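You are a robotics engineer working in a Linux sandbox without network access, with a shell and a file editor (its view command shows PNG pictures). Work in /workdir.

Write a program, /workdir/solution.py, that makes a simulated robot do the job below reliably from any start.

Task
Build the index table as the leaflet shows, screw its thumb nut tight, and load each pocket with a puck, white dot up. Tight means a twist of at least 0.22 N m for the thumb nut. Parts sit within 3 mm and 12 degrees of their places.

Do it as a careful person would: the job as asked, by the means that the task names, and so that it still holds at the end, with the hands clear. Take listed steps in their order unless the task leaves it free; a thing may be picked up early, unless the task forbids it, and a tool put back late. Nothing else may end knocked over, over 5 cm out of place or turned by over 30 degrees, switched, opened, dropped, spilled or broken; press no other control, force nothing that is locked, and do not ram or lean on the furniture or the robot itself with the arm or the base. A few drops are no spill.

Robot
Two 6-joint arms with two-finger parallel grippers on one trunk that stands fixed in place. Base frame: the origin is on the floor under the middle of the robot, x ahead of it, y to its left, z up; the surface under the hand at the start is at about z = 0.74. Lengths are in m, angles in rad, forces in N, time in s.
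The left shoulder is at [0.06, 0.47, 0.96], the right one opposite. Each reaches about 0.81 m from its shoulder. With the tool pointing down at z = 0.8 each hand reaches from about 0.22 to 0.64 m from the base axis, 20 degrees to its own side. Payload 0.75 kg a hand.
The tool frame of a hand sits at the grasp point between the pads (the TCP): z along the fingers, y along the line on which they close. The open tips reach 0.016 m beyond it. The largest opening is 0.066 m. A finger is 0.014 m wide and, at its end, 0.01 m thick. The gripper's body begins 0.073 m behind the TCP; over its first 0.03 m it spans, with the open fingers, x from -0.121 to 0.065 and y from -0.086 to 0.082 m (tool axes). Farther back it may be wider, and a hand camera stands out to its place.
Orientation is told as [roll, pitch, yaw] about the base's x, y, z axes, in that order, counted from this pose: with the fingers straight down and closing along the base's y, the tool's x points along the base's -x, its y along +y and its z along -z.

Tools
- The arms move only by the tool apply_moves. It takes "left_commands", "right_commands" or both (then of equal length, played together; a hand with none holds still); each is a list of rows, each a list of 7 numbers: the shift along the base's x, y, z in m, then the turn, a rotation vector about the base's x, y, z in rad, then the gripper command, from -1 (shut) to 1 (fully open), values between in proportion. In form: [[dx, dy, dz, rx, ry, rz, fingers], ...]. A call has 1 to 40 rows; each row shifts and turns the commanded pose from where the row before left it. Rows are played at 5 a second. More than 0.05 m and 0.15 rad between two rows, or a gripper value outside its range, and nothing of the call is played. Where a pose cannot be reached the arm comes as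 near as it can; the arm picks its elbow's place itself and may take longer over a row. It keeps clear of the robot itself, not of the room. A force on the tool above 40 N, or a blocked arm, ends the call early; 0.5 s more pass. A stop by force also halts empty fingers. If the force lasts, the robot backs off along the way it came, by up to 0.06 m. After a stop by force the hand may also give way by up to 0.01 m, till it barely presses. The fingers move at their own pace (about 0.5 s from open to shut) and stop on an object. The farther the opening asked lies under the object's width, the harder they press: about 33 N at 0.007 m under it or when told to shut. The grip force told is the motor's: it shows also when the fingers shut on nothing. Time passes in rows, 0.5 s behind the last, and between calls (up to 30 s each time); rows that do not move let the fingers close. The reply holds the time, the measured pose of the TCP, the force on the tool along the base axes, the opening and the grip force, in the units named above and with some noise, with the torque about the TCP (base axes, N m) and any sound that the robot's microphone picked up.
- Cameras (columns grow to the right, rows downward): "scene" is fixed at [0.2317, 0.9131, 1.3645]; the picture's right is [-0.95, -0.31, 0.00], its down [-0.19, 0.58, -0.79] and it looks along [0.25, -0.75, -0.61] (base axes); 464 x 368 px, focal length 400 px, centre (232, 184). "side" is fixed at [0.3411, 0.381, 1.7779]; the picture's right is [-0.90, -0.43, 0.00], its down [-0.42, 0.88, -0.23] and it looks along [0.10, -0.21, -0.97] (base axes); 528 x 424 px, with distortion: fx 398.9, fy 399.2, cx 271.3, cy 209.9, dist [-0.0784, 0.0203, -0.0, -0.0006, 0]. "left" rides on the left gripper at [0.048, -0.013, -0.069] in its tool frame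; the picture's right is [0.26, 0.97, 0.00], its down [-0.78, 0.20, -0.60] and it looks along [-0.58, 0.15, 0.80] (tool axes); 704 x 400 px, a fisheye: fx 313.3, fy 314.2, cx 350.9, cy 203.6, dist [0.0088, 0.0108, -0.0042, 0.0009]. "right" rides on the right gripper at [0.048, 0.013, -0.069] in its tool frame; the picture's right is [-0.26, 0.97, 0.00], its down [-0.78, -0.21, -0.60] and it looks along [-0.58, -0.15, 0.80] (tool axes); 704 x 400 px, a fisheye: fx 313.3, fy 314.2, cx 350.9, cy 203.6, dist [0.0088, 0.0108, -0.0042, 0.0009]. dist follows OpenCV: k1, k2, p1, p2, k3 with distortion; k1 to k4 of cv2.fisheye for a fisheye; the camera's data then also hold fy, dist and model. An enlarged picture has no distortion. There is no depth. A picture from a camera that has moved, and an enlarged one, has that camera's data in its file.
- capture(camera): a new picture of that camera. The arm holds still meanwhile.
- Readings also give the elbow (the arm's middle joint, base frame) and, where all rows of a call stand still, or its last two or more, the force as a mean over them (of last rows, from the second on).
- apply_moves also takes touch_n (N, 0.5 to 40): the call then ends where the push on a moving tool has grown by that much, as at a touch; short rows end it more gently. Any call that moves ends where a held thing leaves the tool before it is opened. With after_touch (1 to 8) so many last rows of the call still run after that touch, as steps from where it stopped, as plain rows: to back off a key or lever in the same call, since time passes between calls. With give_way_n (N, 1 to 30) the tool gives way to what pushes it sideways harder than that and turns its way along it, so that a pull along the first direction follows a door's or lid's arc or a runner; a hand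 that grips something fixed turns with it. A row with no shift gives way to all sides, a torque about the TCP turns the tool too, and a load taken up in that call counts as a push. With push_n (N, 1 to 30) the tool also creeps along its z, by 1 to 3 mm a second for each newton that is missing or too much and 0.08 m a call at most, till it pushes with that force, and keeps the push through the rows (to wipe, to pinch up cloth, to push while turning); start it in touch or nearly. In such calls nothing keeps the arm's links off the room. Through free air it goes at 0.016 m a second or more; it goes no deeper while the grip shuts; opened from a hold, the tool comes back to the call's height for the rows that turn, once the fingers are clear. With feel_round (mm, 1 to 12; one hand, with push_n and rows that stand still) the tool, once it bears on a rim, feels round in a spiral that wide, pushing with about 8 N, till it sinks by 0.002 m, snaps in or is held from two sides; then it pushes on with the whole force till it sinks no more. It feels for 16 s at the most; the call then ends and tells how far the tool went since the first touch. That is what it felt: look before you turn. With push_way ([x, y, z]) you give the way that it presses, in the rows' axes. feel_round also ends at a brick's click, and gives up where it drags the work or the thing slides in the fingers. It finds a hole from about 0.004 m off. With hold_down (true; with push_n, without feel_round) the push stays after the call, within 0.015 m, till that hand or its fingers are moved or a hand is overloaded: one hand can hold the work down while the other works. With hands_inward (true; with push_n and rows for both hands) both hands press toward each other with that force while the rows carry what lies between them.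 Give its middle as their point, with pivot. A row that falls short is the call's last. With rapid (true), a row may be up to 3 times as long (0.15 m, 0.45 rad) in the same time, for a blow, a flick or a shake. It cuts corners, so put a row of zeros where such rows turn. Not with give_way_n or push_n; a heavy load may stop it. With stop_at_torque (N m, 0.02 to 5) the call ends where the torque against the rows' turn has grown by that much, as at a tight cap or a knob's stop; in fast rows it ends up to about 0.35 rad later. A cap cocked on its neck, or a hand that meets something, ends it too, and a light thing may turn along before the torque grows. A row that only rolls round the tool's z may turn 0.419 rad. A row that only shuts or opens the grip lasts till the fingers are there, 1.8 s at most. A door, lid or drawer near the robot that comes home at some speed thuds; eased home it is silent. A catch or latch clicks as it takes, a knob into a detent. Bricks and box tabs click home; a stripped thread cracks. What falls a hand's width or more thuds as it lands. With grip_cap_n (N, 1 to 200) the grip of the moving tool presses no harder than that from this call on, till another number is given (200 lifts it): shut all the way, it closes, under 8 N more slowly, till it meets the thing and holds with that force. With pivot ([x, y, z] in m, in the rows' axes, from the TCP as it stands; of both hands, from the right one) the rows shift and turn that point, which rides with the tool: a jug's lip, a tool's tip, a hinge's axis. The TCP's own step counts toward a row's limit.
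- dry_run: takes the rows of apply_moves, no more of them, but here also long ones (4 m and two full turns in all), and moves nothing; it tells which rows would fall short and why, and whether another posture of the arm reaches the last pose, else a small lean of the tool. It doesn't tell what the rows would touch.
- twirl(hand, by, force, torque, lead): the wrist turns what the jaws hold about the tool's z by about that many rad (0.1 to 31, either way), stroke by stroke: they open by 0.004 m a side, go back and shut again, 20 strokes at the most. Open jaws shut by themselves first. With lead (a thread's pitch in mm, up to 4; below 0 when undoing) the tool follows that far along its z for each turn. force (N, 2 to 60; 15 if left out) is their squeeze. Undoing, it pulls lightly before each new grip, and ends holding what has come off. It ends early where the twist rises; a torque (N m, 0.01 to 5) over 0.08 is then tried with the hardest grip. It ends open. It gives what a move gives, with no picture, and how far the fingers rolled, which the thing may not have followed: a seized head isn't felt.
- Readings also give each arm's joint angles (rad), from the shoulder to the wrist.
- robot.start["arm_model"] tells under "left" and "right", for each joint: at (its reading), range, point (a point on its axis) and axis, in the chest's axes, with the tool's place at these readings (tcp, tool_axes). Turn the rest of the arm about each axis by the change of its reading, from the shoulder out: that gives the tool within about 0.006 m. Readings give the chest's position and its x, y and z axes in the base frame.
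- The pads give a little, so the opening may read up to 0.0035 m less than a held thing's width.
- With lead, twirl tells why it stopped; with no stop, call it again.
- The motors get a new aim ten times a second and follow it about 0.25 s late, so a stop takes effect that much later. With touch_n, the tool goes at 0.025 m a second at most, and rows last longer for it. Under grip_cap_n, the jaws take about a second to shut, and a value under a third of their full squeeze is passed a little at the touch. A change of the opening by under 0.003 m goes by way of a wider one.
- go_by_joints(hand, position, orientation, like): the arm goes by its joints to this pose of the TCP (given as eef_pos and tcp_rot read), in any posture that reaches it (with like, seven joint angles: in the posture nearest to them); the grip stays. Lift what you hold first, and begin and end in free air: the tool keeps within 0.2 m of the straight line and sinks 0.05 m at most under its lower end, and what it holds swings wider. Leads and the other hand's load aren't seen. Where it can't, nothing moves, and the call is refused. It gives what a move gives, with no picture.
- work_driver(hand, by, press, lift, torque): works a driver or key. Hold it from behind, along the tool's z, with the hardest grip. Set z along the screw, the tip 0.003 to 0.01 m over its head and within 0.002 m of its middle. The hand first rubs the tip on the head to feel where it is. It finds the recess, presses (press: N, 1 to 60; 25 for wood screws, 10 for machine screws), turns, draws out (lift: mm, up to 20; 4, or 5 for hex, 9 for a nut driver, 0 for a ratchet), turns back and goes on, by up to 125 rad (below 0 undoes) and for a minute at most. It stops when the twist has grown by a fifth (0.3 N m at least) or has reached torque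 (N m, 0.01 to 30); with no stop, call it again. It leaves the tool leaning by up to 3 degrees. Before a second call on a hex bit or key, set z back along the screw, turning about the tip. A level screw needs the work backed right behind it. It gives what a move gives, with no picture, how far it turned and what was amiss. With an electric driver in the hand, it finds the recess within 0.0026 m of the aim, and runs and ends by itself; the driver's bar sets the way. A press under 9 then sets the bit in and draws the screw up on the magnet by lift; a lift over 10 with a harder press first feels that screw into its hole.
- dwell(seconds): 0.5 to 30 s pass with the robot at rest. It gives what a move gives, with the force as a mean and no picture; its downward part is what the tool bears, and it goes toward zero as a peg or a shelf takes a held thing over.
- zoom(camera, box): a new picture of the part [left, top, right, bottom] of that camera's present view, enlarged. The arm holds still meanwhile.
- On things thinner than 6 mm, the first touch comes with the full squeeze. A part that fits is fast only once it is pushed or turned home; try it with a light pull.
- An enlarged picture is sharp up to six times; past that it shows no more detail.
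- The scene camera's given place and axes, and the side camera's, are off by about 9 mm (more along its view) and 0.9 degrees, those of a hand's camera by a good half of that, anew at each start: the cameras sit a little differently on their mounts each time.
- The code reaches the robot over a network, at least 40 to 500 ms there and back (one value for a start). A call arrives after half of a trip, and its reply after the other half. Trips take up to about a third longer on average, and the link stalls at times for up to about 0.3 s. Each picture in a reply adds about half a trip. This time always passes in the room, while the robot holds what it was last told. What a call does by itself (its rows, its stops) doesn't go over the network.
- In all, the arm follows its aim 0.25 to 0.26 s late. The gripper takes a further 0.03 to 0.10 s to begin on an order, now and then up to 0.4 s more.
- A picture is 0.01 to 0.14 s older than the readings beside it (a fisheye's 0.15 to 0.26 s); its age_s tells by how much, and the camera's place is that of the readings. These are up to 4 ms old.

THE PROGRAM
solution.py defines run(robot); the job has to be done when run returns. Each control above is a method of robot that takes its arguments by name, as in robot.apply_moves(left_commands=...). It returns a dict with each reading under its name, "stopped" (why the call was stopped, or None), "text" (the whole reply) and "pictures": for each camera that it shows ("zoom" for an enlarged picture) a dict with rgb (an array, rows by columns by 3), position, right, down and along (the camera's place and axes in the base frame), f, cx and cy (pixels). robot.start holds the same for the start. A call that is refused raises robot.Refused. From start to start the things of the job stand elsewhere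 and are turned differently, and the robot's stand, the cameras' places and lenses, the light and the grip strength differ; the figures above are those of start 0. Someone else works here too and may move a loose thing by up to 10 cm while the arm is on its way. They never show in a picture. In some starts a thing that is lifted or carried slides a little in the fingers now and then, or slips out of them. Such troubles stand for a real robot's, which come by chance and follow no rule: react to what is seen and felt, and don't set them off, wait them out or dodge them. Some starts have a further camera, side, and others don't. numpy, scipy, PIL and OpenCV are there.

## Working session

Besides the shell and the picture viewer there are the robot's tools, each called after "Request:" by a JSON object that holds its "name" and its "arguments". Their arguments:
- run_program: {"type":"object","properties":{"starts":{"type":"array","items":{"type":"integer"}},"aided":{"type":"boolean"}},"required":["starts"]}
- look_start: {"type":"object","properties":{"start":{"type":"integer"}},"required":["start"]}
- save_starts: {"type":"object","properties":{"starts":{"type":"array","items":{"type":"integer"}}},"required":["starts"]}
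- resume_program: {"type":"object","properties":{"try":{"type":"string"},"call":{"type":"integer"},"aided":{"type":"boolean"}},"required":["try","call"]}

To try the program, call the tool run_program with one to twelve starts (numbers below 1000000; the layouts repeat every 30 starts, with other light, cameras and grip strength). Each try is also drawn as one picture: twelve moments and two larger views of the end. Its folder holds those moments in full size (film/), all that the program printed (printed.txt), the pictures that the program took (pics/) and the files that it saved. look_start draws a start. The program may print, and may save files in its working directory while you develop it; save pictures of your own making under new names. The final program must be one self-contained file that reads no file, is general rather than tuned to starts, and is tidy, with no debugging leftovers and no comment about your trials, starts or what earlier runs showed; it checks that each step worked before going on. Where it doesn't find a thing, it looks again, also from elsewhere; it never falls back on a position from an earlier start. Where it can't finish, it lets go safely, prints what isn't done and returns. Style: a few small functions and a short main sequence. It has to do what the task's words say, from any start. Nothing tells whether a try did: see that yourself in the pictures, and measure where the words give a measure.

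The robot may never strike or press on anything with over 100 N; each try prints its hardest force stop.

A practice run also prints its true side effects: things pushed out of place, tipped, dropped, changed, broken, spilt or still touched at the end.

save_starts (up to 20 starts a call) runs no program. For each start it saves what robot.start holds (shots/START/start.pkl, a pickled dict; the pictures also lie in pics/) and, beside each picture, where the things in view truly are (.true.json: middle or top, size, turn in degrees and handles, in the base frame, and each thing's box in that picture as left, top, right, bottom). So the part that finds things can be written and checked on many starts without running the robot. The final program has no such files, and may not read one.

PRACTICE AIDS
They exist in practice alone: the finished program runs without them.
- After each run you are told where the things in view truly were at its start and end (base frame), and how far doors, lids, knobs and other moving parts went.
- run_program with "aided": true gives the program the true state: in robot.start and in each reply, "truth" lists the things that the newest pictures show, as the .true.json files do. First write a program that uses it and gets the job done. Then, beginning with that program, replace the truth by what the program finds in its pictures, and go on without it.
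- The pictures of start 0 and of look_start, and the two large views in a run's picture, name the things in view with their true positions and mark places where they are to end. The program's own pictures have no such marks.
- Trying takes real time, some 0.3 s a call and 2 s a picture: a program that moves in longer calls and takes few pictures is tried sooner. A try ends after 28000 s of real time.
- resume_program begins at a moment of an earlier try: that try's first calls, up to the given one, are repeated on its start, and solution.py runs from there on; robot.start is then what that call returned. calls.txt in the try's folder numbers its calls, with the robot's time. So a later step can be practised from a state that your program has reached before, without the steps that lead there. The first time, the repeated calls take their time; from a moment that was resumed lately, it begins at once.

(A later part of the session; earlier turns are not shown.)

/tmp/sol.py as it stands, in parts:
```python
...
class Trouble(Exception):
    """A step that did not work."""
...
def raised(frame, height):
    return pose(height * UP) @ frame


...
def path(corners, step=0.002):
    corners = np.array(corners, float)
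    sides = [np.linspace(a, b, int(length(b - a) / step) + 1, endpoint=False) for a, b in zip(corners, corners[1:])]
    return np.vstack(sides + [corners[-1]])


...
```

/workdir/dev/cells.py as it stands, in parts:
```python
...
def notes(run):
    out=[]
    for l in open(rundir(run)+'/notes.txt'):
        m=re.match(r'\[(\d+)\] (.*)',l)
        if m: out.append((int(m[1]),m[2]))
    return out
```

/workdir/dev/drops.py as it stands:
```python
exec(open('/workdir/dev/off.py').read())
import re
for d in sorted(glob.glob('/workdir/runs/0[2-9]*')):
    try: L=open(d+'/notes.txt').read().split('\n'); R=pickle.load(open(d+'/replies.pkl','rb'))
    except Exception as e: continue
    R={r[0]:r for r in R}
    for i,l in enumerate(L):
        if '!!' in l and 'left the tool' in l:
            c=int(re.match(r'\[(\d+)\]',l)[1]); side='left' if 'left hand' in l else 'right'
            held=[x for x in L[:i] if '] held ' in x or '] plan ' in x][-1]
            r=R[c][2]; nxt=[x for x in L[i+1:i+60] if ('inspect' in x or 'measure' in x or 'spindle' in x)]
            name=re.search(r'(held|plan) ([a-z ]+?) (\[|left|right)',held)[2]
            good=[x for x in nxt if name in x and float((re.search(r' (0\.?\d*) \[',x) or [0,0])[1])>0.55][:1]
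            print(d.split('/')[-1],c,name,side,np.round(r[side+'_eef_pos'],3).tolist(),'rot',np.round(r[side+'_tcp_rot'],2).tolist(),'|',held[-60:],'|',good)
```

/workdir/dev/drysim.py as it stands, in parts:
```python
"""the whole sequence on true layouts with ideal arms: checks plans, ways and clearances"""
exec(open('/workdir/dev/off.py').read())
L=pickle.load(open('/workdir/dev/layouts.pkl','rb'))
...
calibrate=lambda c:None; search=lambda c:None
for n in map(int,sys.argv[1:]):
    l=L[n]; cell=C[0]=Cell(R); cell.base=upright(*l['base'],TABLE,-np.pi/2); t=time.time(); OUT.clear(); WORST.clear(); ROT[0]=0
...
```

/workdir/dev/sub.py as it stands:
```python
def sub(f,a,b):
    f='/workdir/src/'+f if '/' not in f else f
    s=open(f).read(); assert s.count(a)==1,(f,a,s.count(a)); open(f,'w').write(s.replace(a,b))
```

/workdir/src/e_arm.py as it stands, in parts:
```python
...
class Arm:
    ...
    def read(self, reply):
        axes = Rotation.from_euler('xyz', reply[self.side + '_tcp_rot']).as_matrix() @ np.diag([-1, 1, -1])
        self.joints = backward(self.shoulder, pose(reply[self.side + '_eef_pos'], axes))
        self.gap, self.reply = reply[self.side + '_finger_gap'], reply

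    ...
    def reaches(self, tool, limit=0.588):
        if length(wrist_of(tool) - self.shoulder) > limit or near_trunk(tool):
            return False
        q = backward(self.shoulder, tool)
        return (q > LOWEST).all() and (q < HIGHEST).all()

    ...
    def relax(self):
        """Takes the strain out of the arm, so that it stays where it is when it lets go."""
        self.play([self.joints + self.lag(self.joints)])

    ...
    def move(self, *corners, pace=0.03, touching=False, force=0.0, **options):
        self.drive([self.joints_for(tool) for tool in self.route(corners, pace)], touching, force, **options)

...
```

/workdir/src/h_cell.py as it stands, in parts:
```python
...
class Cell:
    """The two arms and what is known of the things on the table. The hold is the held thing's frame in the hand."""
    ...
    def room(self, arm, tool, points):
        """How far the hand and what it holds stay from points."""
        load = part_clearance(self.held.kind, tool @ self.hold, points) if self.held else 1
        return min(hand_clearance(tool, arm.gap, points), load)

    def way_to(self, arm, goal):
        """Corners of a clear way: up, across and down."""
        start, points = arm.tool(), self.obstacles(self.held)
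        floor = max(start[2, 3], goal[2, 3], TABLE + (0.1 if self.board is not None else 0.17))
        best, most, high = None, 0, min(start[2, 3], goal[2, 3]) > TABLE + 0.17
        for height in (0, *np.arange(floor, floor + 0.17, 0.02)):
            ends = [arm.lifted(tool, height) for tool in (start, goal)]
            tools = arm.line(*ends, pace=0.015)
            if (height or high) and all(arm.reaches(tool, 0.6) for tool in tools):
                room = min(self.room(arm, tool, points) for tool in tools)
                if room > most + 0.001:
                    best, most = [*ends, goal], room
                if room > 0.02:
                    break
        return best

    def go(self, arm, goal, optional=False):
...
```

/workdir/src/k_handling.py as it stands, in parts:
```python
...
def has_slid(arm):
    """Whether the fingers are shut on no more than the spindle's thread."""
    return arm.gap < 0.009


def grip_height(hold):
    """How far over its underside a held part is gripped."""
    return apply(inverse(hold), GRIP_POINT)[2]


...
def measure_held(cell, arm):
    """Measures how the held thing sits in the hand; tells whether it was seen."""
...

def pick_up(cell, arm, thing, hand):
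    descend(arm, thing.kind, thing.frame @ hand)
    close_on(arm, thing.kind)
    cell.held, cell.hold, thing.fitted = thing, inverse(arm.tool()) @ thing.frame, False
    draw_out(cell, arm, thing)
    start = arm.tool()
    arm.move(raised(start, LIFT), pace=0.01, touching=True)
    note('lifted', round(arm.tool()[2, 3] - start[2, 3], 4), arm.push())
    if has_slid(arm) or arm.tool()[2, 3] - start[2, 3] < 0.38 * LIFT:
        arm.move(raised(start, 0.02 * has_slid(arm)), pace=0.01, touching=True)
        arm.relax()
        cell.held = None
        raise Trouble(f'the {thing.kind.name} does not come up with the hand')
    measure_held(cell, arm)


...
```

```bash
cd /workdir; sed -i "s/held=\[x for x in L\[:i\] if '\] held ' in x or '\] plan ' in x\]\[-1\]/held=(['[0] plan x [']+[x for x in L[:i] if re.search(r'\\\\d\\\\] (held|plan) ',x)])[-1]/" dev/drops.py; python3 dev/drops.py | tail -8; for s in 42 43; do grep -n -B12 -A10 "not seen where" runs/034_start$s/notes.txt | cut -c1-190; echo; done
```

```text
033_start41 117 ball bearing left [0.466, 0.18, 0.865] rot [0.03, 0.05, -1.7] | .74 0.74 0.74 0.74] [1.0 0.3 1.1 -11.6 -5.6 -0.0] gap 0.0338 | ['[123] inspect ball bearing 0.77 [0.4940 0.1164 0.7495] 0.0']
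034_start45 548 work puck left [0.455, 0.18, 0.934] rot [-0.08, -0.12, -0.74] | [0.80 0.79 0.79 0.80] [-1.0 0.2 -0.4 2.4 7.1 0.0] gap 0.0361 | ['[574] measure work puck 0.77 [2.7 0.8 -0.5 -10.4 0.8 0.1]']
034_start45 582 work puck left [0.294, 0.437, 0.935] rot [-0.07, 0.13, -0.13] |  [0.77 0.77 0.77 0.77] [0.1 0.2 -5.3 7.2 -1.6 0.0] gap 0.036 | []
034_start46 298 index disc left [0.544, 0.3, 0.935] rot [-0.01, -0.17, -0.17] | 0.88 0.88 0.88 0.88] [0.4 0.1 -0.9 -4.6 1.9 -0.7] gap 0.0343 | ['[305] inspect index disc 0.93 [0.5478 0.3290 0.7419] 0.0']
034_start71 103 x left [0.607, 0.258, 0.798] rot [-0.07, 0.16, 2.91] | [0] plan x [ | []
034_start71 339 clamp washer right [0.563, -0.08, 0.792] rot [0.0, -0.32, 0.34] | p washer right cost 1.1 2.91 lean 0.3 [0.3331 0.0142 0.7400] | ['[344] measure clamp washer 0.82 [-0.0 0.7 0.2 2.8 1.2 -0.0]']
034_start71 599 work puck left [0.327, 0.169, 0.799] rot [0.03, -0.15, 0.28] | ork puck left cost 0.74 0.74 lean 0.1 [0.4512 0.1552 0.8270] | ['[604] measure work puck 0.88 [-2.3 5.4 -0.2 6.4 0.3 0.0]']
034_start74 153 work puck left [0.308, -0.044, 0.856] rot [0.0, -0.16, -1.14] | 0.84 0.84 0.84 0.84] [-0.5 0.5 -0.3 -0.8 2.3 0.0] gap 0.0358 | ['[159] inspect work puck 0.78 [0.3318 -0.0791 0.7393] 0.0']
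36-[106] measure ball bearing 0 [0.0 0.0 -4.0 0.0 0.0 0.0]
37-[109] measure ball bearing 0 [0.0 0.0 -4.0 0.0 0.0 0.0]
38-[113] inspect ball bearing 0.83 [0.6358 0.0291 0.7422] 0.0
39-[113] plan ball bearing left cost 10.64 12.52 lean 0.78 [0.2874 0.0055 0.7400]
40-[117] measure ball bearing 0.74 [2.1 0.8 -2.7 3.4 -0.5 -0.3]
41-[120] pick ball bearing [-0.2 -0.6 0.0 1.8 -4.0 -0.8]
42-[122] lifted 0.0271 -3.9
43-[124] held ball bearing [0.67 0.67 0.67 0.67] [-0.8 0.3 -0.1 9.7 13.9 -0.0] gap 0.033
44-[126] held ball bearing [0.71 0.71 0.71 0.71] [-0.1 0.4 -0.2 10.6 1.4 -0.0] gap 0.033
45-[127]   sink 1.5 [2.1 -0.8 2.9 -18.7 -13.2 0.3] [-3.80 3.60 0.30]
46-[128]   sink 3 [1.7 -0.1 0.3 -11.3 -9.7 1.0] [0.40 0.70 0.80]
47-[133] measure ball bearing 0.42 [4.0 -4.9 0.4 16.3 -11.2 -0.5]
48:the ball bearing is not seen where it was put
49-[139] measure ball bearing 0.76 [3.5 -5.4 -0.7 -11.9 -4.2 0.2]
50-[139] plan ball bearing left cost 0.07 0.07 lean 0.0 [0.4581 0.2172 0.7700]
51-[143] measure ball bearing 0.73 [0.1 0.2 0.4 -16.7 7.6 -0.2]
52-[149] pick ball bearing [0.5 0.5 0.3 1.9 -3.4 4.2]
53-[151] lifted 0.0327 -2.0
54-[153] held ball bearing [0.71 0.72 0.72 0.72] [-2.0 0.2 0.8 -4.0 18.7 0.0] gap 0.0335
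55-[157] held ball bearing [0.78 0.78 0.78 0.78] [-0.0 0.2 0.1 -5.2 -14.4 -0.0] gap 0.0335
56-[159]   lined up [-0.1 -0.0 0.0 4.4 -0.6 -3.9] 0.0
57-[160]   dip 0.0065 [-0.1 0.3 -2.4 -2.1 0.4 4.5] [-4.70 3.70 2.20]
58-[161]   dip 0.0095 [-0.3 1.0 -4.4 1.8 4.2 3.6] [-6.10 4.60 4.80]

78-[210]   dip 0.0065 [0.2 2.1 5.1 14.5 -2.7 2.2] [1.30 2.70 -1.00]
79-[211]   dip 0.0095 [0.4 1.9 0.2 10.5 0.3 -1.5] [-5.30 -9.30 -0.40]
80-[212]   dip 0.0125 [0.1 2.9 -0.1 16.6 1.6 0.8] [2.10 3.00 -0.20]
81-[213]   rub [0.4 2.5 -0.1 10.4 -7.3 5.6] [4.00 9.50 -0.60]
82-[214]   dip 0.0155 [0.7 3.2 -0.1 15.0 -6.1 3.3] [-1.50 -2.90 1.40]
83-[215]   rub [-1.4 3.1 0.0 7.9 -8.2 7.5] [-4.60 -10.00 1.80]
84-[217] held spindle [0.78 0.77 0.79 0.78] [-0.2 -0.2 0.0 -0.0 1.3 0.1] gap 0.0114
85-[225]   lined up [-0.4 -0.5 0.0 3.3 3.2 1.5] -1.0
86-[226]   dip 0.0065 [1.2 0.0 -1.8 -6.0 -12.1 -1.6] [0.40 2.80 1.60]
87-[227]   dip 0.0095 [0.7 -1.4 -7.6 -11.4 -7.6 -7.0] [-4.30 -9.00 -1.70]
88-[228]   sink 1.5 [1.0 0.1 -0.6 -5.2 -3.0 -1.5] [-4.90 -8.30 3.60]
89-[232] measure spindle 0.47 [-5.3 -3.7 -0.1 15.0 -10.4 -137.9]
90:the spindle is not seen where it was put
91-[239] measure spindle 0.76 [0.5 -0.4 1.2 0.2 -5.5 11.5]
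92-[239] == checkpoint spindle real 783 s cpu 109 s sim 460 s
93-[239] plan drive crank right cost 0.14 2.98 lean 0.0 [0.3390 -0.0743 0.7400]
94-[243] measure drive crank 0.83 [0.9 -0.1 1.3 -1.7 5.2 -1.2]
95-[247] pick drive crank [-0.7 -0.0 -0.2 0.1 -3.8 -9.4]
96-[249] lifted 0.0335 -0.8
97-[250] held drive crank [0.88 0.88 0.88 0.88] [0.1 -0.2 -0.1 -1.8 3.8 5.2] gap 0.0193
98-[252] held drive crank [0.82 0.82 0.82 0.82] [-0.1 -0.2 0.1 -5.9 11.4 -5.8] gap 0.0193
99-[253]   sink 1.5 [0.0 0.2 -0.5 1.4 -7.3 0.8] [-1.80 -2.90 0.00]
100-[257] measure drive crank 0.79 [1.5 1.8 -0.6 5.4 7.6 -14.7]
```

```bash
cd /workdir; python3 - <<'E'
import glob,re,collections
V=collections.defaultdict(list)
for d in sorted(glob.glob('runs/027*')+glob.glob('runs/03[34]*')):
    L=open(d+'/notes.txt').read().split('\n')
    for a,b in zip(L,L[1:]):
        m=re.match(r'\[(\d+)\] held ([a-z ]+) \[(.*?)\] \[(.*?)\] gap (.*)',b)
        if 'lifted' in a and m:
            v=list(map(float,m[4].split())); V[m[2]].append((v[2],v[0],v[4],d[5:]))
for k,v in V.items():
    v.sort(); print(k,len(v),[x for x in v if x[0]<-1.8],[x[0] for x in v[-3:]])
E
```

```text
ball bearing 32 [] [1.6, 1.8, 2.1]
spindle 29 [] [0.9, 1.3, 3.2]
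drive crank 36 [] [0.6, 0.7, 0.9]
geneva cross 30 [] [0.6, 1.2, 1.3]
spacer sleeve 30 [] [0.7, 0.8, 0.8]
index disc 25 [] [-0.3, -0.1, 0.6]
clamp washer 40 [] [1.0, 1.0, 1.3]
thumb nut 33 [(-2.2, -0.3, 20.2, '033_start38')] [0.8, 1.1, 1.2]
work puck 106 [(-5.3, 0.1, -1.6, '034_start45')] [0.9, 0.9, 1.1]
```

```bash
cd /workdir; cat > /tmp/ed.py <<'E'
import sys; sys.path.insert(0,'/workdir/dev')
from sub import sub
sub('h_cell.py','''    def way_to(self, arm, goal):
        """Corners of a clear way: up, across and down."""
''','''    def let_down(self, arm, tools, points):
        """A load's way, lowered to a little over what it passes, so that the load does not fall far if it slips."""
        depths = np.zeros(len(tools))
        for k, tool in enumerate(tools):
            while arm.reaches(tool := raised(tool, -0.01), 0.6) and self.room(arm, tool, points) > 0.02:
                depths[k] += 0.01
        climbs = 0.015 * abs(np.subtract.outer(range(len(tools)), range(len(tools))))
        return [raised(tool, -max(depth - 0.02, 0)) for tool, depth in zip(tools, (depths + climbs).min(1))]

    def way_to(self, arm, goal):
        """Corners of a clear way: up, across and down."""
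''')
sub('h_cell.py','''                    best, most = [*ends, goal], room
                if room > 0.02:
                    break
        return best
''','''                    best, most = [ends[0], *tools], room
                if room > 0.02:
                    break
        return best and [*(self.let_down(arm, best, points) if self.held else (best[0], best[-1])), goal]
''')
sub('k_handling.py','''    if has_slid(arm) or arm.tool()[2, 3] - start[2, 3] < 0.38 * LIFT:
        arm.move(raised(start, 0.02 * has_slid(arm)), pace=0.01, touching=True)
        arm.relax()
        cell.held = None
        raise Trouble(f'the {thing.kind.name} does not come up with the hand')
    measure_held(cell, arm)
''','''    if has_slid(arm) or arm.tool()[2, 3] - start[2, 3] < 0.38 * LIFT:
        put_back(cell, arm, raised(start, 0.02 * has_slid(arm)), 'does not come up with the hand')
    before = grip_height(cell.hold)
    measure_held(cell, arm)
    if thing.kind is not SPINDLE and grip_height(cell.hold) - before > 0.003 and len(cell.mishaps) < 3:
        put_back(cell, arm, raised(start, grip_height(cell.hold) - before), 'has slid in the fingers')
''')
sub('k_handling.py','''def pick_up(cell, arm, thing, hand):
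''','''def put_back(cell, arm, tool, reason):
    """Takes a thing that is badly held back to where it stood, and gives that grip up."""
    arm.move(tool, pace=0.01, touching=True)
    arm.relax()
    kind, cell.held = cell.held.kind, None
    raise Trouble(f'the {kind.name} {reason}')


def pick_up(cell, arm, thing, hand):
''')
E
python3 /tmp/ed.py; python3 --version
cat > /tmp/prof.py <<'E'
src=open('/workdir/dev/drysim.py').read()
src=src.replace("for n in map(int,sys.argv[1:]):","""_ld=Cell.let_down
def let_down(s,arm,tools,points):
    t=time.time(); r=_ld(s,arm,tools,points); print(s.held.kind.name,'%.2fs'%(time.time()-t),round((tools[0]@s.hold)[2,3]-TABLE,2),'|',round((arm.tool()@s.hold)[2,3]-TABLE,3),' '.join('%d'%round(100*((x@s.hold)[2,3]-TABLE)) for x in r)); return r
Cell.let_down=let_down
for n in map(int,sys.argv[1:]):""")
exec(src)
E
(python3 /tmp/prof.py 15 > /tmp/p15 & python3 /tmp/prof.py 5 >/tmp/p5 & wait) 2>&1; cut -c1-420 /tmp/p15 /tmp/p5
```

```text
Python 3.13.15
work puck 0.03s 0.07 | 0.035 5 5 5 5 5 5 4 4 4 4 4 4
ball bearing 0.04s 0.08 | 0.035 4 4 4 4 4 4 4 5 6 7 8 8 8 8 8 8
spindle 0.07s 0.09 | 0.043 7 7 7 7 7 7 7 7 7 6 5 4 5 7 8 9 9 9 9 9 9 8 8 8
drive crank 0.09s 0.07 | 0.034 5 5 5 5 5 5 5 5 6 6 6 5 5 7 5 5 5 5 5 5 5 5
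drive crank 0.19s 0.16 | 0.035 5 5 5 5 5 5 5 5 5 5 6 7 7 9 10 12 13 15 16 16 16 16 16
geneva cross 0.08s 0.16 | 0.035 6 7 8 10 11 13 14 16 16 16 16 16 16 16
spacer sleeve 0.05s 0.08 | 0.035 5 5 5 5 5 5 4 4 4 4 4 4 4 4 4
spacer sleeve 0.08s 0.16 | 0.035 5 5 5 5 6 8 9 11 12 14 15 16 16 16 16 16
index disc 0.19s 0.16 | 0.035 4 4 4 4 4 5 6 6 6 6 6 7 8 10 11 13 14 16 16 16 16 16 16 16 16 16 16 16 16 16
clamp washer 0.16s 0.16 | 0.035 5 5 5 5 5 5 5 5 5 6 8 9 11 12 14 14 14 16 16 16 16 16 16 16
thumb nut 0.11s 0.16 | 0.035 4 4 4 4 5 7 8 10 11 13 14 14 15 16 16 16 16 16 16
work puck 0.04s 0.17 | 0.035 11 12 14 14 14 16 17 17 17
work puck 0.07s 0.17 | 0.035 5 6 8 9 11 12 14 14 14 16 17 17
work puck 0.23s 0.17 | 0.035 5 5 5 5 5 5 5 5 5 5 5 5 5 5 5 6 6 8 9 11 12 14 15 15 15 16 16 17 17 17 17 17 17 17 17 17 17
work puck 0.20s 0.17 | 0.035 5 5 5 5 5 5 5 5 5 5 5 5 5 7 8 10 11 13 14 16 17 17 17 17 17 17 17 17 17 17 17
15 aside:work puck bearing:l0.0(0.2) spindle:r0.8(3.2) crank:r0.0(0.1) crank:l0.3(1.9) cross:l0.2(1.5) sleeve:r0.0(0.1) sleeve:l0.0(0.2) disc:l0.0(0.4) washer:l0.4(2.0) nut:l0.1(1.4) stroke:l0.1(1.2) puck:l0.3(1.4) puck:l0.0(0.1) puck:l0.3(1.8) puck:l0.2(1.3) strokes 12 37s
geneva cross 0.03s 0.07 | 0.038 6 6 7 7 7 7 7 7 7 7 7 6 6 6 6 5 5 5
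clamp washer 0.02s 0.08 | 0.051 6 6 6 6 6 5 4 4
ball bearing 0.05s 0.08 | 0.035 6 6 6 6 6 6 6 6 6 6 5 5 6 6 5 5 5 5 5
ball bearing 0.04s 0.08 | 0.035 5 5 5 5 5 6 6 6 6 6 8 8 8 8 8 8
spindle 0.07s 0.09 | 0.043 7 7 7 7 7 7 7 6 6 6 5 6 7 6 7 8 9 9 9 9 9 9 9 8 8
drive crank 0.21s 0.16 | 0.034 5 5 5 5 5 5 6 6 8 7 7 7 7 9 9 10 12 12 12 11 11 11 11 11 11
geneva cross 0.07s 0.07 | 0.035 4 4 4 4 5 5 5 6 6 6 6 6 6 5 4 4 4 4
geneva cross 0.10s 0.16 | 0.035 4 4 5 7 8 10 11 13 14 16 16 16 16 16 16 16
spacer sleeve 0.07s 0.08 | 0.035 4 4 4 4 4 4 5 6 6 6 6 6 6 6 6 5 4 4 4 4
spacer sleeve 0.09s 0.16 | 0.035 5 4 4 5 7 8 10 11 13 14 16 16 16 16 16 16
index disc 0.05s 0.16 | 0.035 10 11 13 14 16 16 16 16 16 16 16 16 16
clamp washer 0.11s 0.08 | 0.035 4 4 4 4 4 4 4 4 4 4 4 4 5 6 6 6 6 6 6 6 6 5 4 4 4 4 4
clamp washer 0.08s 0.16 | 0.035 5 5 7 8 10 11 13 14 14 15 16 16 16 16 16 16
thumb nut 0.10s 0.16 | 0.035 5 5 5 6 6 7 8 10 11 13 14 14 15 16 16 16 16 16 16
work puck 0.09s 0.17 | 0.035 5 5 7 8 10 11 13 14 16 17 17 17 17 17 17 17 17 17
work puck 0.10s 0.17 | 0.035 5 5 6 8 9 11 12 14 14 14 14 14 14 14
work puck 0.12s 0.17 | 0.035 5 5 5 5 5 6 8 9 11 12 14 14 14 14 16 17 17 17
work puck 0.17s 0.17 | 0.035 5 5 5 5 5 5 5 5 5 5 5 6 8 9 11 12 14 14 14 14 16 17 17
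5 aside:geneva cross aside:clamp washer bearing:r0.2(0.8) bearing:l0.1(0.6) spindle:r0.6(2.4) crank:r0.5(3.8) cross:r0.0(0.2) cross:l0.2(1.3) sleeve:r0.0(0.0) sleeve:l0.2(0.8) disc:l0.2(0.9) washer:r0.0(0.1) washer:l0.2(0.9) nut:l0.3(2.9) stroke:l0.3(2.4) puck:l0.4(4.8) puck:r0.4(2.0) puck:l0.0(0.1) puck:l0.0(0.2) strokes 20 50s
```

Request:
{"name": "run_program", "arguments": {"starts": [45,46,71,74,61,62,63,64,66,67,68,69]}}

```text
start 45: the program ran to its end; ended at 1387 s after 622 calls; force stops 0; side effects: none; picture: runs/035_start45/film.png
truly, at the start (base frame, m): ball bearing middle [0.289, 0.117, 0.745], turned 145.0 degrees; spindle middle [0.629, -0.205, 0.803], turned -92.0 degrees; geneva cross middle [0.411, -0.046, 0.751], turned -143.0 degrees; drive crank middle [0.416, -0.262, 0.753], turned -11.0 degrees; spacer sleeve middle [0.322, -0.152, 0.748], turned -157.0 degrees; index disc middle [0.551, 0.434, 0.754], turned -87.0 degrees; clamp washer middle [0.287, -0.141, 0.744], turned 62.0 degrees; work puck middle [0.438, 0.219, 0.749], turned 62.0 degrees; work puck middle [0.374, 0.431, 0.749], turned 118.0 degrees; work puck middle [0.289, 0.445, 0.749], turned -118.0 degrees; work puck middle [0.621, 0.151, 0.749], turned 122.0 degrees; thumb nut middle [0.314, 0.282, 0.75], turned 97.0 degrees; peg board middle [0.631, -0.137, 0.754], turned -92.0 degrees
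truly, at the end (base frame, m): ball bearing middle [0.505, 0.115, 0.775], turned 135.0 degrees; spindle middle [0.505, 0.115, 0.812], turned -48.0 degrees; geneva cross middle [0.505, 0.115, 0.796], turned -134.0 degrees; drive crank middle [0.505, 0.056, 0.793], turned -88.0 degrees; spacer sleeve middle [0.505, 0.115, 0.815], turned -69.0 degrees; index disc middle [0.505, 0.115, 0.837], turned -141.0 degrees; clamp washer middle [0.505, 0.115, 0.855], turned 84.0 degrees; work puck middle [0.56, 0.11, 0.837], turned 112.0 degrees; work puck middle [0.45, 0.12, 0.837], turned 99.0 degrees; work puck middle [0.511, 0.17, 0.837], turned 175.0 degrees; work puck middle [0.499, 0.061, 0.837], turned 53.0 degrees; thumb nut middle [0.505, 0.115, 0.869], turned -102.0 degrees

start 46: the program ran to its end; ended at 1446 s after 749 calls; force stops 0; side effects: none; picture: runs/035_start46/film.png
truly, at the start (base frame, m): ball bearing middle [0.616, -0.067, 0.745], turned 129.0 degrees; spindle middle [0.53, -0.284, 0.803], turned -91.0 degrees; geneva cross middle [0.428, -0.1, 0.751], turned 115.0 degrees; drive crank middle [0.643, -0.258, 0.753], turned -83.0 degrees; spacer sleeve middle [0.305, -0.112, 0.748], turned -50.0 degrees; index disc middle [0.548, 0.331, 0.754], turned 176.0 degrees; clamp washer middle [0.336, 0.006, 0.744], turned 150.0 degrees; work puck middle [0.386, 0.073, 0.749], turned 127.0 degrees; work puck middle [0.491, 0.189, 0.749], turned -105.0 degrees; work puck middle [0.264, 0.079, 0.749], turned -109.0 degrees; work puck middle [0.456, -0.234, 0.749], turned -168.0 degrees; thumb nut middle [0.357, -0.241, 0.75], turned 167.0 degrees; peg board middle [0.531, -0.216, 0.754], turned -91.0 degrees
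truly, at the end (base frame, m): ball bearing middle [0.505, 0.065, 0.775], turned 165.0 degrees; spindle middle [0.505, 0.065, 0.812], turned -48.0 degrees; geneva cross middle [0.505, 0.065, 0.796], turned 136.0 degrees; drive crank middle [0.505, 0.006, 0.793], turned -89.0 degrees; spacer sleeve middle [0.505, 0.066, 0.815], turned -27.0 degrees; index disc middle [0.505, 0.065, 0.837], turned 129.0 degrees; clamp washer middle [0.505, 0.065, 0.855], turned 134.0 degrees; work puck middle [0.561, 0.058, 0.837], turned 146.0 degrees; work puck middle [0.51, 0.121, 0.837], turned -78.0 degrees; work puck middle [0.499, 0.01, 0.837], turned -150.0 degrees; work puck middle [0.449, 0.07, 0.837], turned -107.0 degrees; thumb nut middle [0.505, 0.065, 0.869], turned -100.0 degrees

start 71: the program ran to its end; ended at 1388 s after 674 calls; force stops 0; side effects: none; picture: runs/035_start71/film.png
truly, at the start (base frame, m): ball bearing middle [0.491, 0.111, 0.757], turned -55.0 degrees; spindle middle [0.495, -0.07, 0.803], turned -92.0 degrees; geneva cross middle [0.397, 0.032, 0.751], turned -84.0 degrees; drive crank middle [0.6, 0.087, 0.753], turned -91.0 degrees; spacer sleeve middle [0.245, -0.095, 0.748], turned 106.0 degrees; index disc middle [0.501, 0.549, 0.754], turned -163.0 degrees; clamp washer middle [0.565, -0.082, 0.744], turned -167.0 degrees; work puck middle [0.488, 0.374, 0.749], turned 145.0 degrees; work puck middle [0.609, 0.26, 0.749], turned 30.0 degrees; work puck middle [0.32, 0.166, 0.749], turned 25.0 degrees; work puck middle [0.307, 0.255, 0.749], turned -4.0 degrees; thumb nut middle [0.368, -0.068, 0.75], turned 116.0 degrees; peg board middle [0.497, -0.003, 0.754], turned -92.0 degrees; leaflet middle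 [0.777, 0.19, 0.873], turned -91.0 degrees
truly, at the end (base frame, m): ball bearing middle [0.455, 0.215, 0.775], turned -56.0 degrees; spindle middle [0.455, 0.215, 0.812], turned -136.0 degrees; geneva cross middle [0.455, 0.215, 0.796], turned -42.0 degrees; drive crank middle [0.456, 0.156, 0.793], turned -85.0 degrees; spacer sleeve middle [0.455, 0.215, 0.815], turned 44.0 degrees; index disc middle [0.455, 0.215, 0.837], turned 131.0 degrees; clamp washer middle [0.455, 0.216, 0.855], turned -157.0 degrees; work puck middle [0.511, 0.21, 0.837], turned 176.0 degrees; work puck middle [0.459, 0.271, 0.837], turned 126.0 degrees; work puck middle [0.451, 0.159, 0.837], turned 50.0 degrees; work puck middle [0.4, 0.219, 0.837], turned -12.0 degrees; thumb nut middle [0.455, 0.215, 0.869], turned -75.0 degrees

start 74: the program ran to its end; ended at 1154 s after 574 calls; force stops 0; side effects: none; picture: runs/035_start74/film.png
truly, at the start (base frame, m): ball bearing middle [0.408, 0.183, 0.745], turned -149.0 degrees; spindle middle [0.631, -0.06, 0.803], turned -93.0 degrees; geneva cross middle [0.466, -0.042, 0.751], turned -90.0 degrees; drive crank middle [0.658, -0.155, 0.753], turned -74.0 degrees; spacer sleeve middle [0.503, 0.091, 0.748], turned -15.0 degrees; index disc middle [0.547, 0.477, 0.754], turned -62.0 degrees; clamp washer middle [0.581, -0.081, 0.748], turned -35.0 degrees; work puck middle [0.362, 0.471, 0.749], turned 178.0 degrees; work puck middle [0.352, 0.406, 0.749], turned -8.0 degrees; work puck middle [0.627, 0.22, 0.749], turned -73.0 degrees; work puck middle [0.325, 0.194, 0.749], turned -89.0 degrees; thumb nut middle [0.328, 0.128, 0.75], turned 61.0 degrees
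truly, at the end (base frame, m): ball bearing middle [0.505, 0.215, 0.775], turned 148.0 degrees; spindle middle [0.505, 0.215, 0.812], turned -137.0 degrees; geneva cross middle [0.505, 0.215, 0.796], turned -43.0 degrees; drive crank middle [0.505, 0.157, 0.793], turned -88.0 degrees; spacer sleeve middle [0.505, 0.215, 0.815], turned 43.0 degrees; index disc middle [0.505, 0.215, 0.837], turned -141.0 degrees; clamp washer middle [0.505, 0.215, 0.855], turned 35.0 degrees; work puck middle [0.362, 0.471, 0.749], turned 178.0 degrees; work puck middle [0.352, 0.406, 0.749], turned -8.0 degrees; work puck middle [0.659, 0.143, 0.749], turned -73.0 degrees; work puck middle [0.325, 0.194, 0.749], turned -89.0 degrees; thumb nut middle [0.505, 0.215, 0.869], turned -117.0 degrees

start 61: the program ran to its end; ended at 2010 s after 911 calls; force stops 0; side effects: none; picture: runs/035_start61/film.png
truly, at the start (base frame, m): ball bearing middle [0.62, -0.188, 0.745], turned 172.0 degrees; spindle middle [0.555, -0.273, 0.803], turned -90.0 degrees; geneva cross middle [0.409, -0.074, 0.751], turned -161.0 degrees; drive crank middle [0.439, -0.331, 0.753], turned -47.0 degrees; spacer sleeve middle [0.31, 0.091, 0.748], turned 101.0 degrees; index disc middle [0.511, 0.248, 0.754], turned 7.0 degrees; clamp washer middle [0.303, -0.068, 0.744], turned 55.0 degrees; work puck middle [0.336, 0.305, 0.749], turned 35.0 degrees; work puck middle [0.315, 0.458, 0.749], turned -117.0 degrees; work puck middle [0.37, 0.234, 0.749], turned 160.0 degrees; work puck middle [0.44, -0.189, 0.749], turned 165.0 degrees; thumb nut middle [0.389, 0.104, 0.75], turned 104.0 degrees; peg board middle [0.555, -0.205, 0.754], turned -90.0 degrees
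truly, at the end (base frame, m): ball bearing middle [0.505, 0.065, 0.775], turned 176.0 degrees; geneva cross middle [0.505, 0.065, 0.796], turned -132.0 degrees; drive crank middle [0.505, 0.006, 0.793], turned -89.0 degrees; spacer sleeve middle [0.505, 0.065, 0.815], turned 122.0 degrees; index disc middle [0.505, 0.065, 0.837], turned -49.0 degrees; clamp washer middle [0.505, 0.065, 0.855], turned 81.0 degrees; work puck middle [0.45, 0.069, 0.837], turned 40.0 degrees; work puck middle [0.51, 0.121, 0.837], turned 163.0 degrees; work puck middle [0.559, 0.061, 0.837], turned 172.0 degrees; work puck middle [0.501, 0.009, 0.837], turned 180.0 degrees; thumb nut middle [0.505, 0.065, 0.869], turned 170.0 degrees

start 62: the program ran to its end; ended at 1327 s after 657 calls; force stops 0; side effects: none; picture: runs/035_start62/film.png
truly, at the start (base frame, m): ball bearing middle [0.547, 0.11, 0.745], turned -72.0 degrees; spindle middle [0.49, -0.307, 0.803], turned -97.0 degrees; geneva cross middle [0.373, -0.251, 0.751], turned -162.0 degrees; drive crank middle [0.287, -0.125, 0.753], turned -116.0 degrees; spacer sleeve middle [0.361, -0.024, 0.748], turned 138.0 degrees; index disc middle [0.447, 0.272, 0.754], turned -136.0 degrees; clamp washer middle [0.58, -0.203, 0.744], turned 171.0 degrees; work puck middle [0.275, 0.313, 0.749], turned -157.0 degrees; work puck middle [0.574, 0.022, 0.749], turned 22.0 degrees; work puck middle [0.322, 0.111, 0.749], turned 152.0 degrees; work puck middle [0.265, 0.173, 0.749], turned 176.0 degrees; thumb nut middle [0.284, 0.042, 0.75], turned 31.0 degrees; peg board middle [0.498, -0.24, 0.754], turned -97.0 degrees
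truly, at the end (base frame, m): ball bearing middle [0.455, 0.015, 0.775], turned -52.0 degrees; geneva cross middle [0.455, 0.015, 0.796], turned -135.0 degrees; drive crank middle [0.455, -0.044, 0.793], turned -90.0 degrees; spacer sleeve middle [0.455, 0.015, 0.815], turned 103.0 degrees; index disc middle [0.455, 0.015, 0.837], turned -141.0 degrees; clamp washer middle [0.455, 0.014, 0.855], turned -175.0 degrees; work puck middle [0.4, 0.02, 0.837], turned -147.0 degrees; work puck middle [0.511, 0.01, 0.837], turned 31.0 degrees; work puck middle [0.459, 0.071, 0.837], turned 119.0 degrees; work puck middle [0.45, -0.04, 0.837], turned 64.0 degrees; thumb nut middle [0.455, 0.015, 0.869], turned 110.0 degrees; ring binder middle [0.675, 0.57, 0.899], turned -90.0 degrees

start 63: the program ran to its end; ended at 1330 s after 700 calls; force stops 0; side effects: none; picture: runs/035_start63/film.png
truly, at the start (base frame, m): ball bearing middle [0.626, -0.076, 0.745], turned -171.0 degrees; spindle middle [0.631, -0.186, 0.803], turned -54.0 degrees; geneva cross middle [0.372, -0.076, 0.751], turned -27.0 degrees; drive crank middle [0.438, -0.248, 0.753], turned 40.0 degrees; spacer sleeve middle [0.617, 0.177, 0.748], turned -24.0 degrees; index disc middle [0.554, 0.494, 0.754], turned 44.0 degrees; clamp washer middle [0.317, 0.09, 0.744], turned -42.0 degrees; work puck middle [0.412, 0.088, 0.749], turned -96.0 degrees; work puck middle [0.361, 0.242, 0.749], turned 122.0 degrees; work puck middle [0.645, 0.272, 0.749], turned 80.0 degrees; work puck middle [0.302, 0.379, 0.749], turned -163.0 degrees; thumb nut middle [0.278, -0.126, 0.75], turned 132.0 degrees; peg board middle [0.591, -0.131, 0.754], turned -54.0 degrees
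truly, at the end (base frame, m): ball bearing middle [0.505, 0.165, 0.775], turned -135.0 degrees; spindle middle [0.505, 0.165, 0.812], turned 40.0 degrees; geneva cross middle [0.505, 0.165, 0.796], turned -47.0 degrees; drive crank middle [0.505, 0.106, 0.793], turned -87.0 degrees; spacer sleeve middle [0.505, 0.165, 0.815], turned -28.0 degrees; index disc middle [0.505, 0.165, 0.837], turned 36.0 degrees; clamp washer middle [0.504, 0.165, 0.855], turned -23.0 degrees; work puck middle [0.559, 0.157, 0.837], turned -120.0 degrees; work puck middle [0.498, 0.11, 0.837], turned 101.0 degrees; work puck middle [0.513, 0.219, 0.837], turned 22.0 degrees; work puck middle [0.45, 0.172, 0.837], turned -172.0 degrees; thumb nut middle [0.505, 0.165, 0.869], turned -79.0 degrees

start 64: the program ran to its end; ended at 1230 s after 560 calls; force stops 0; side effects: none; picture: runs/035_start64/film.png
truly, at the start (base frame, m): ball bearing middle [0.432, 0.309, 0.745], turned -44.0 degrees; spindle middle [0.519, -0.059, 0.803], turned -110.0 degrees; geneva cross middle [0.334, 0.204, 0.751], turned -51.0 degrees; drive crank middle [0.3, -0.134, 0.753], turned -159.0 degrees; spacer sleeve middle [0.404, 0.002, 0.748], turned 97.0 degrees; index disc middle [0.534, 0.505, 0.754], turned -169.0 degrees; clamp washer middle [0.492, -0.209, 0.744], turned 145.0 degrees; work puck middle [0.356, 0.416, 0.749], turned -11.0 degrees; work puck middle [0.328, 0.306, 0.749], turned 126.0 degrees; work puck middle [0.274, 0.397, 0.749], turned 116.0 degrees; work puck middle [0.345, 0.097, 0.749], turned -101.0 degrees; thumb nut middle [0.305, -0.023, 0.75], turned 88.0 degrees; peg board middle [0.542, 0.005, 0.754], turned -110.0 degrees
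truly, at the end (base frame, m): ball bearing middle [0.455, 0.215, 0.775], turned -26.0 degrees; spindle middle [0.455, 0.215, 0.812], turned 132.0 degrees; geneva cross middle [0.455, 0.215, 0.796], turned -45.0 degrees; drive crank middle [0.455, 0.156, 0.793], turned -87.0 degrees; spacer sleeve middle [0.455, 0.215, 0.815], turned 113.0 degrees; index disc middle [0.455, 0.215, 0.837], turned 128.0 degrees; clamp washer middle [0.455, 0.215, 0.855], turned -93.0 degrees; work puck middle [0.398, 0.222, 0.837], turned -28.0 degrees; work puck middle [0.448, 0.161, 0.837], turned 98.0 degrees; work puck middle [0.461, 0.271, 0.837], turned 57.0 degrees; work puck middle [0.511, 0.209, 0.837], turned -152.0 degrees; thumb nut middle [0.455, 0.215, 0.869], turned -101.0 degrees

start 66: the program ran to its end; ended at 1142 s after 517 calls; force stops 0; side effects: none; picture: runs/035_start66/film.png
truly, at the start (base frame, m): ball bearing middle [0.598, 0.287, 0.745], turned 69.0 degrees; spindle middle [0.492, -0.002, 0.803], turned -94.0 degrees; geneva cross middle [0.379, 0.16, 0.751], turned -101.0 degrees; drive crank middle [0.394, -0.01, 0.753], turned -52.0 degrees; spacer sleeve middle [0.263, 0.179, 0.748], turned -127.0 degrees; index disc middle [0.444, 0.625, 0.754], turned 174.0 degrees; clamp washer middle [0.278, 0.01, 0.744], turned -109.0 degrees; work puck middle [0.339, 0.493, 0.749], turned 22.0 degrees; work puck middle [0.465, 0.416, 0.749], turned 6.0 degrees; work puck middle [0.344, 0.316, 0.749], turned 118.0 degrees; work puck middle [0.275, 0.375, 0.749], turned -58.0 degrees; thumb nut middle [0.3, 0.242, 0.75], turned -38.0 degrees; peg board middle [0.497, 0.066, 0.754], turned -94.0 degrees
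truly, at the end (base frame, m): ball bearing middle [0.455, 0.315, 0.775], turned 180.0 degrees; spindle middle [0.455, 0.315, 0.812], turned -139.0 degrees; geneva cross middle [0.455, 0.315, 0.796], turned -46.0 degrees; drive crank middle [0.456, 0.256, 0.793], turned -88.0 degrees; spacer sleeve middle [0.455, 0.315, 0.815], turned -102.0 degrees; index disc middle [0.455, 0.315, 0.837], turned 127.0 degrees; clamp washer middle [0.455, 0.315, 0.855], turned -75.0 degrees; work puck middle [0.398, 0.323, 0.837], turned 2.0 degrees; work puck middle [0.462, 0.369, 0.837], turned 53.0 degrees; work puck middle [0.509, 0.309, 0.837], turned -44.0 degrees; work puck middle [0.448, 0.26, 0.837], turned -106.0 degrees; thumb nut middle [0.455, 0.315, 0.869], turned 110.0 degrees

start 67: the program ran to its end; ended at 1352 s after 693 calls; force stops 0; side effects: none; picture: runs/035_start67/film.png
truly, at the start (base frame, m): ball bearing middle [0.55, 0.1, 0.753], turned 162.0 degrees; spindle middle [0.542, -0.213, 0.803], turned -80.0 degrees; geneva cross middle [0.368, -0.282, 0.751], turned 27.0 degrees; drive crank middle [0.659, -0.181, 0.753], turned -14.0 degrees; spacer sleeve middle [0.338, 0.131, 0.748], turned 140.0 degrees; index disc middle [0.522, 0.293, 0.754], turned -152.0 degrees; clamp washer middle [0.43, -0.014, 0.744], turned 117.0 degrees; work puck middle [0.331, 0.346, 0.749], turned -177.0 degrees; work puck middle [0.317, 0.059, 0.749], turned -22.0 degrees; work puck middle [0.315, 0.461, 0.749], turned 3.0 degrees; work puck middle [0.31, -0.04, 0.749], turned -123.0 degrees; thumb nut middle [0.427, -0.097, 0.75], turned -178.0 degrees; peg board middle [0.531, -0.146, 0.754], turned -80.0 degrees
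truly, at the end (base frame, m): ball bearing middle [0.455, 0.115, 0.775], turned 134.0 degrees; spindle middle [0.455, 0.115, 0.812], turned -48.0 degrees; geneva cross middle [0.455, 0.115, 0.796], turned 46.0 degrees; drive crank middle [0.455, 0.056, 0.793], turned -88.0 degrees; spacer sleeve middle [0.454, 0.116, 0.815], turned 147.0 degrees; index disc middle [0.455, 0.115, 0.837], turned -141.0 degrees; clamp washer middle [0.454, 0.115, 0.855], turned 38.0 degrees; work puck middle [0.449, 0.058, 0.837], turned 142.0 degrees; work puck middle [0.461, 0.17, 0.837], turned -104.0 degrees; work puck middle [0.4, 0.121, 0.837], turned -27.0 degrees; work puck middle [0.51, 0.109, 0.837], turned -104.0 degrees; thumb nut middle [0.455, 0.115, 0.869], turned 176.0 degrees

start 68: the program ran to its end; ended at 1481 s after 724 calls; force stops 0; side effects: none; picture: runs/035_start68/film.png
truly, at the start (base frame, m): ball bearing middle [0.628, 0.243, 0.745], turned 143.0 degrees; spindle middle [0.626, -0.184, 0.803], turned -75.0 degrees; geneva cross middle [0.39, 0.039, 0.751], turned -28.0 degrees; drive crank middle [0.573, -0.291, 0.753], turned 143.0 degrees; spacer sleeve middle [0.442, -0.265, 0.748], turned -60.0 degrees; index disc middle [0.534, 0.388, 0.754], turned 83.0 degrees; clamp washer middle [0.689, -0.209, 0.744], turned -178.0 degrees; work puck middle [0.388, 0.315, 0.749], turned -130.0 degrees; work puck middle [0.347, 0.214, 0.749], turned -45.0 degrees; work puck middle [0.361, 0.147, 0.749], turned 67.0 degrees; work puck middle [0.31, 0.308, 0.749], turned 155.0 degrees; thumb nut middle [0.481, 0.033, 0.75], turned 162.0 degrees; peg board middle [0.608, -0.118, 0.754], turned -75.0 degrees
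truly, at the end (base frame, m): ball bearing middle [0.505, 0.165, 0.775], turned 94.0 degrees; spindle middle [0.505, 0.165, 0.812], turned -46.0 degrees; geneva cross middle [0.505, 0.165, 0.796], turned -42.0 degrees; drive crank middle [0.505, 0.106, 0.793], turned -90.0 degrees; spacer sleeve middle [0.505, 0.165, 0.815], turned -8.0 degrees; index disc middle [0.505, 0.165, 0.837], turned 41.0 degrees; clamp washer middle [0.505, 0.166, 0.855], turned -116.0 degrees; work puck middle [0.508, 0.22, 0.837], turned -180.0 degrees; work puck middle [0.503, 0.11, 0.837], turned -60.0 degrees; work puck middle [0.562, 0.163, 0.837], turned 26.0 degrees; work puck middle [0.45, 0.169, 0.837], turned 162.0 degrees; thumb nut middle [0.505, 0.165, 0.869], turned -66.0 degrees

start 69: the program ran to its end; ended at 1604 s after 722 calls; force stops 1, the hardest at 40 N; side effects: none; picture: runs/035_start69/film.png
truly, at the start (base frame, m): ball bearing middle [0.491, 0.155, 0.75], turned 19.0 degrees; spindle middle [0.607, 0.018, 0.803], turned -56.0 degrees; geneva cross middle [0.41, 0.121, 0.751], turned 103.0 degrees; drive crank middle [0.551, -0.165, 0.753], turned -55.0 degrees; spacer sleeve middle [0.405, 0.27, 0.748], turned 98.0 degrees; index disc middle [0.582, 0.629, 0.754], turned 91.0 degrees; clamp washer middle [0.284, 0.037, 0.744], turned 27.0 degrees; work puck middle [0.337, 0.464, 0.749], turned -98.0 degrees; work puck middle [0.404, 0.395, 0.749], turned -111.0 degrees; work puck middle [0.669, 0.281, 0.749], turned 126.0 degrees; work puck middle [0.384, 0.531, 0.749], turned -118.0 degrees; thumb nut middle [0.404, -0.047, 0.75], turned -86.0 degrees; peg board middle [0.569, 0.075, 0.754], turned -56.0 degrees
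truly, at the end (base frame, m): ball bearing middle [0.505, 0.315, 0.775], turned 2.0 degrees; spindle middle [0.505, 0.315, 0.812], turned -139.0 degrees; geneva cross middle [0.505, 0.315, 0.796], turned 134.0 degrees; drive crank middle [0.505, 0.256, 0.793], turned -87.0 degrees; index disc middle [0.505, 0.315, 0.837], turned 38.0 degrees; clamp washer middle [0.505, 0.315, 0.855], turned 57.0 degrees; work puck middle [0.499, 0.26, 0.837], turned -159.0 degrees; work puck middle [0.514, 0.371, 0.837], turned -133.0 degrees; work puck middle [0.559, 0.307, 0.837], turned 105.0 degrees; work puck middle [0.451, 0.322, 0.837], turned -148.0 degrees; thumb nut middle [0.505, 0.315, 0.869], turned 82.0 degrees
```

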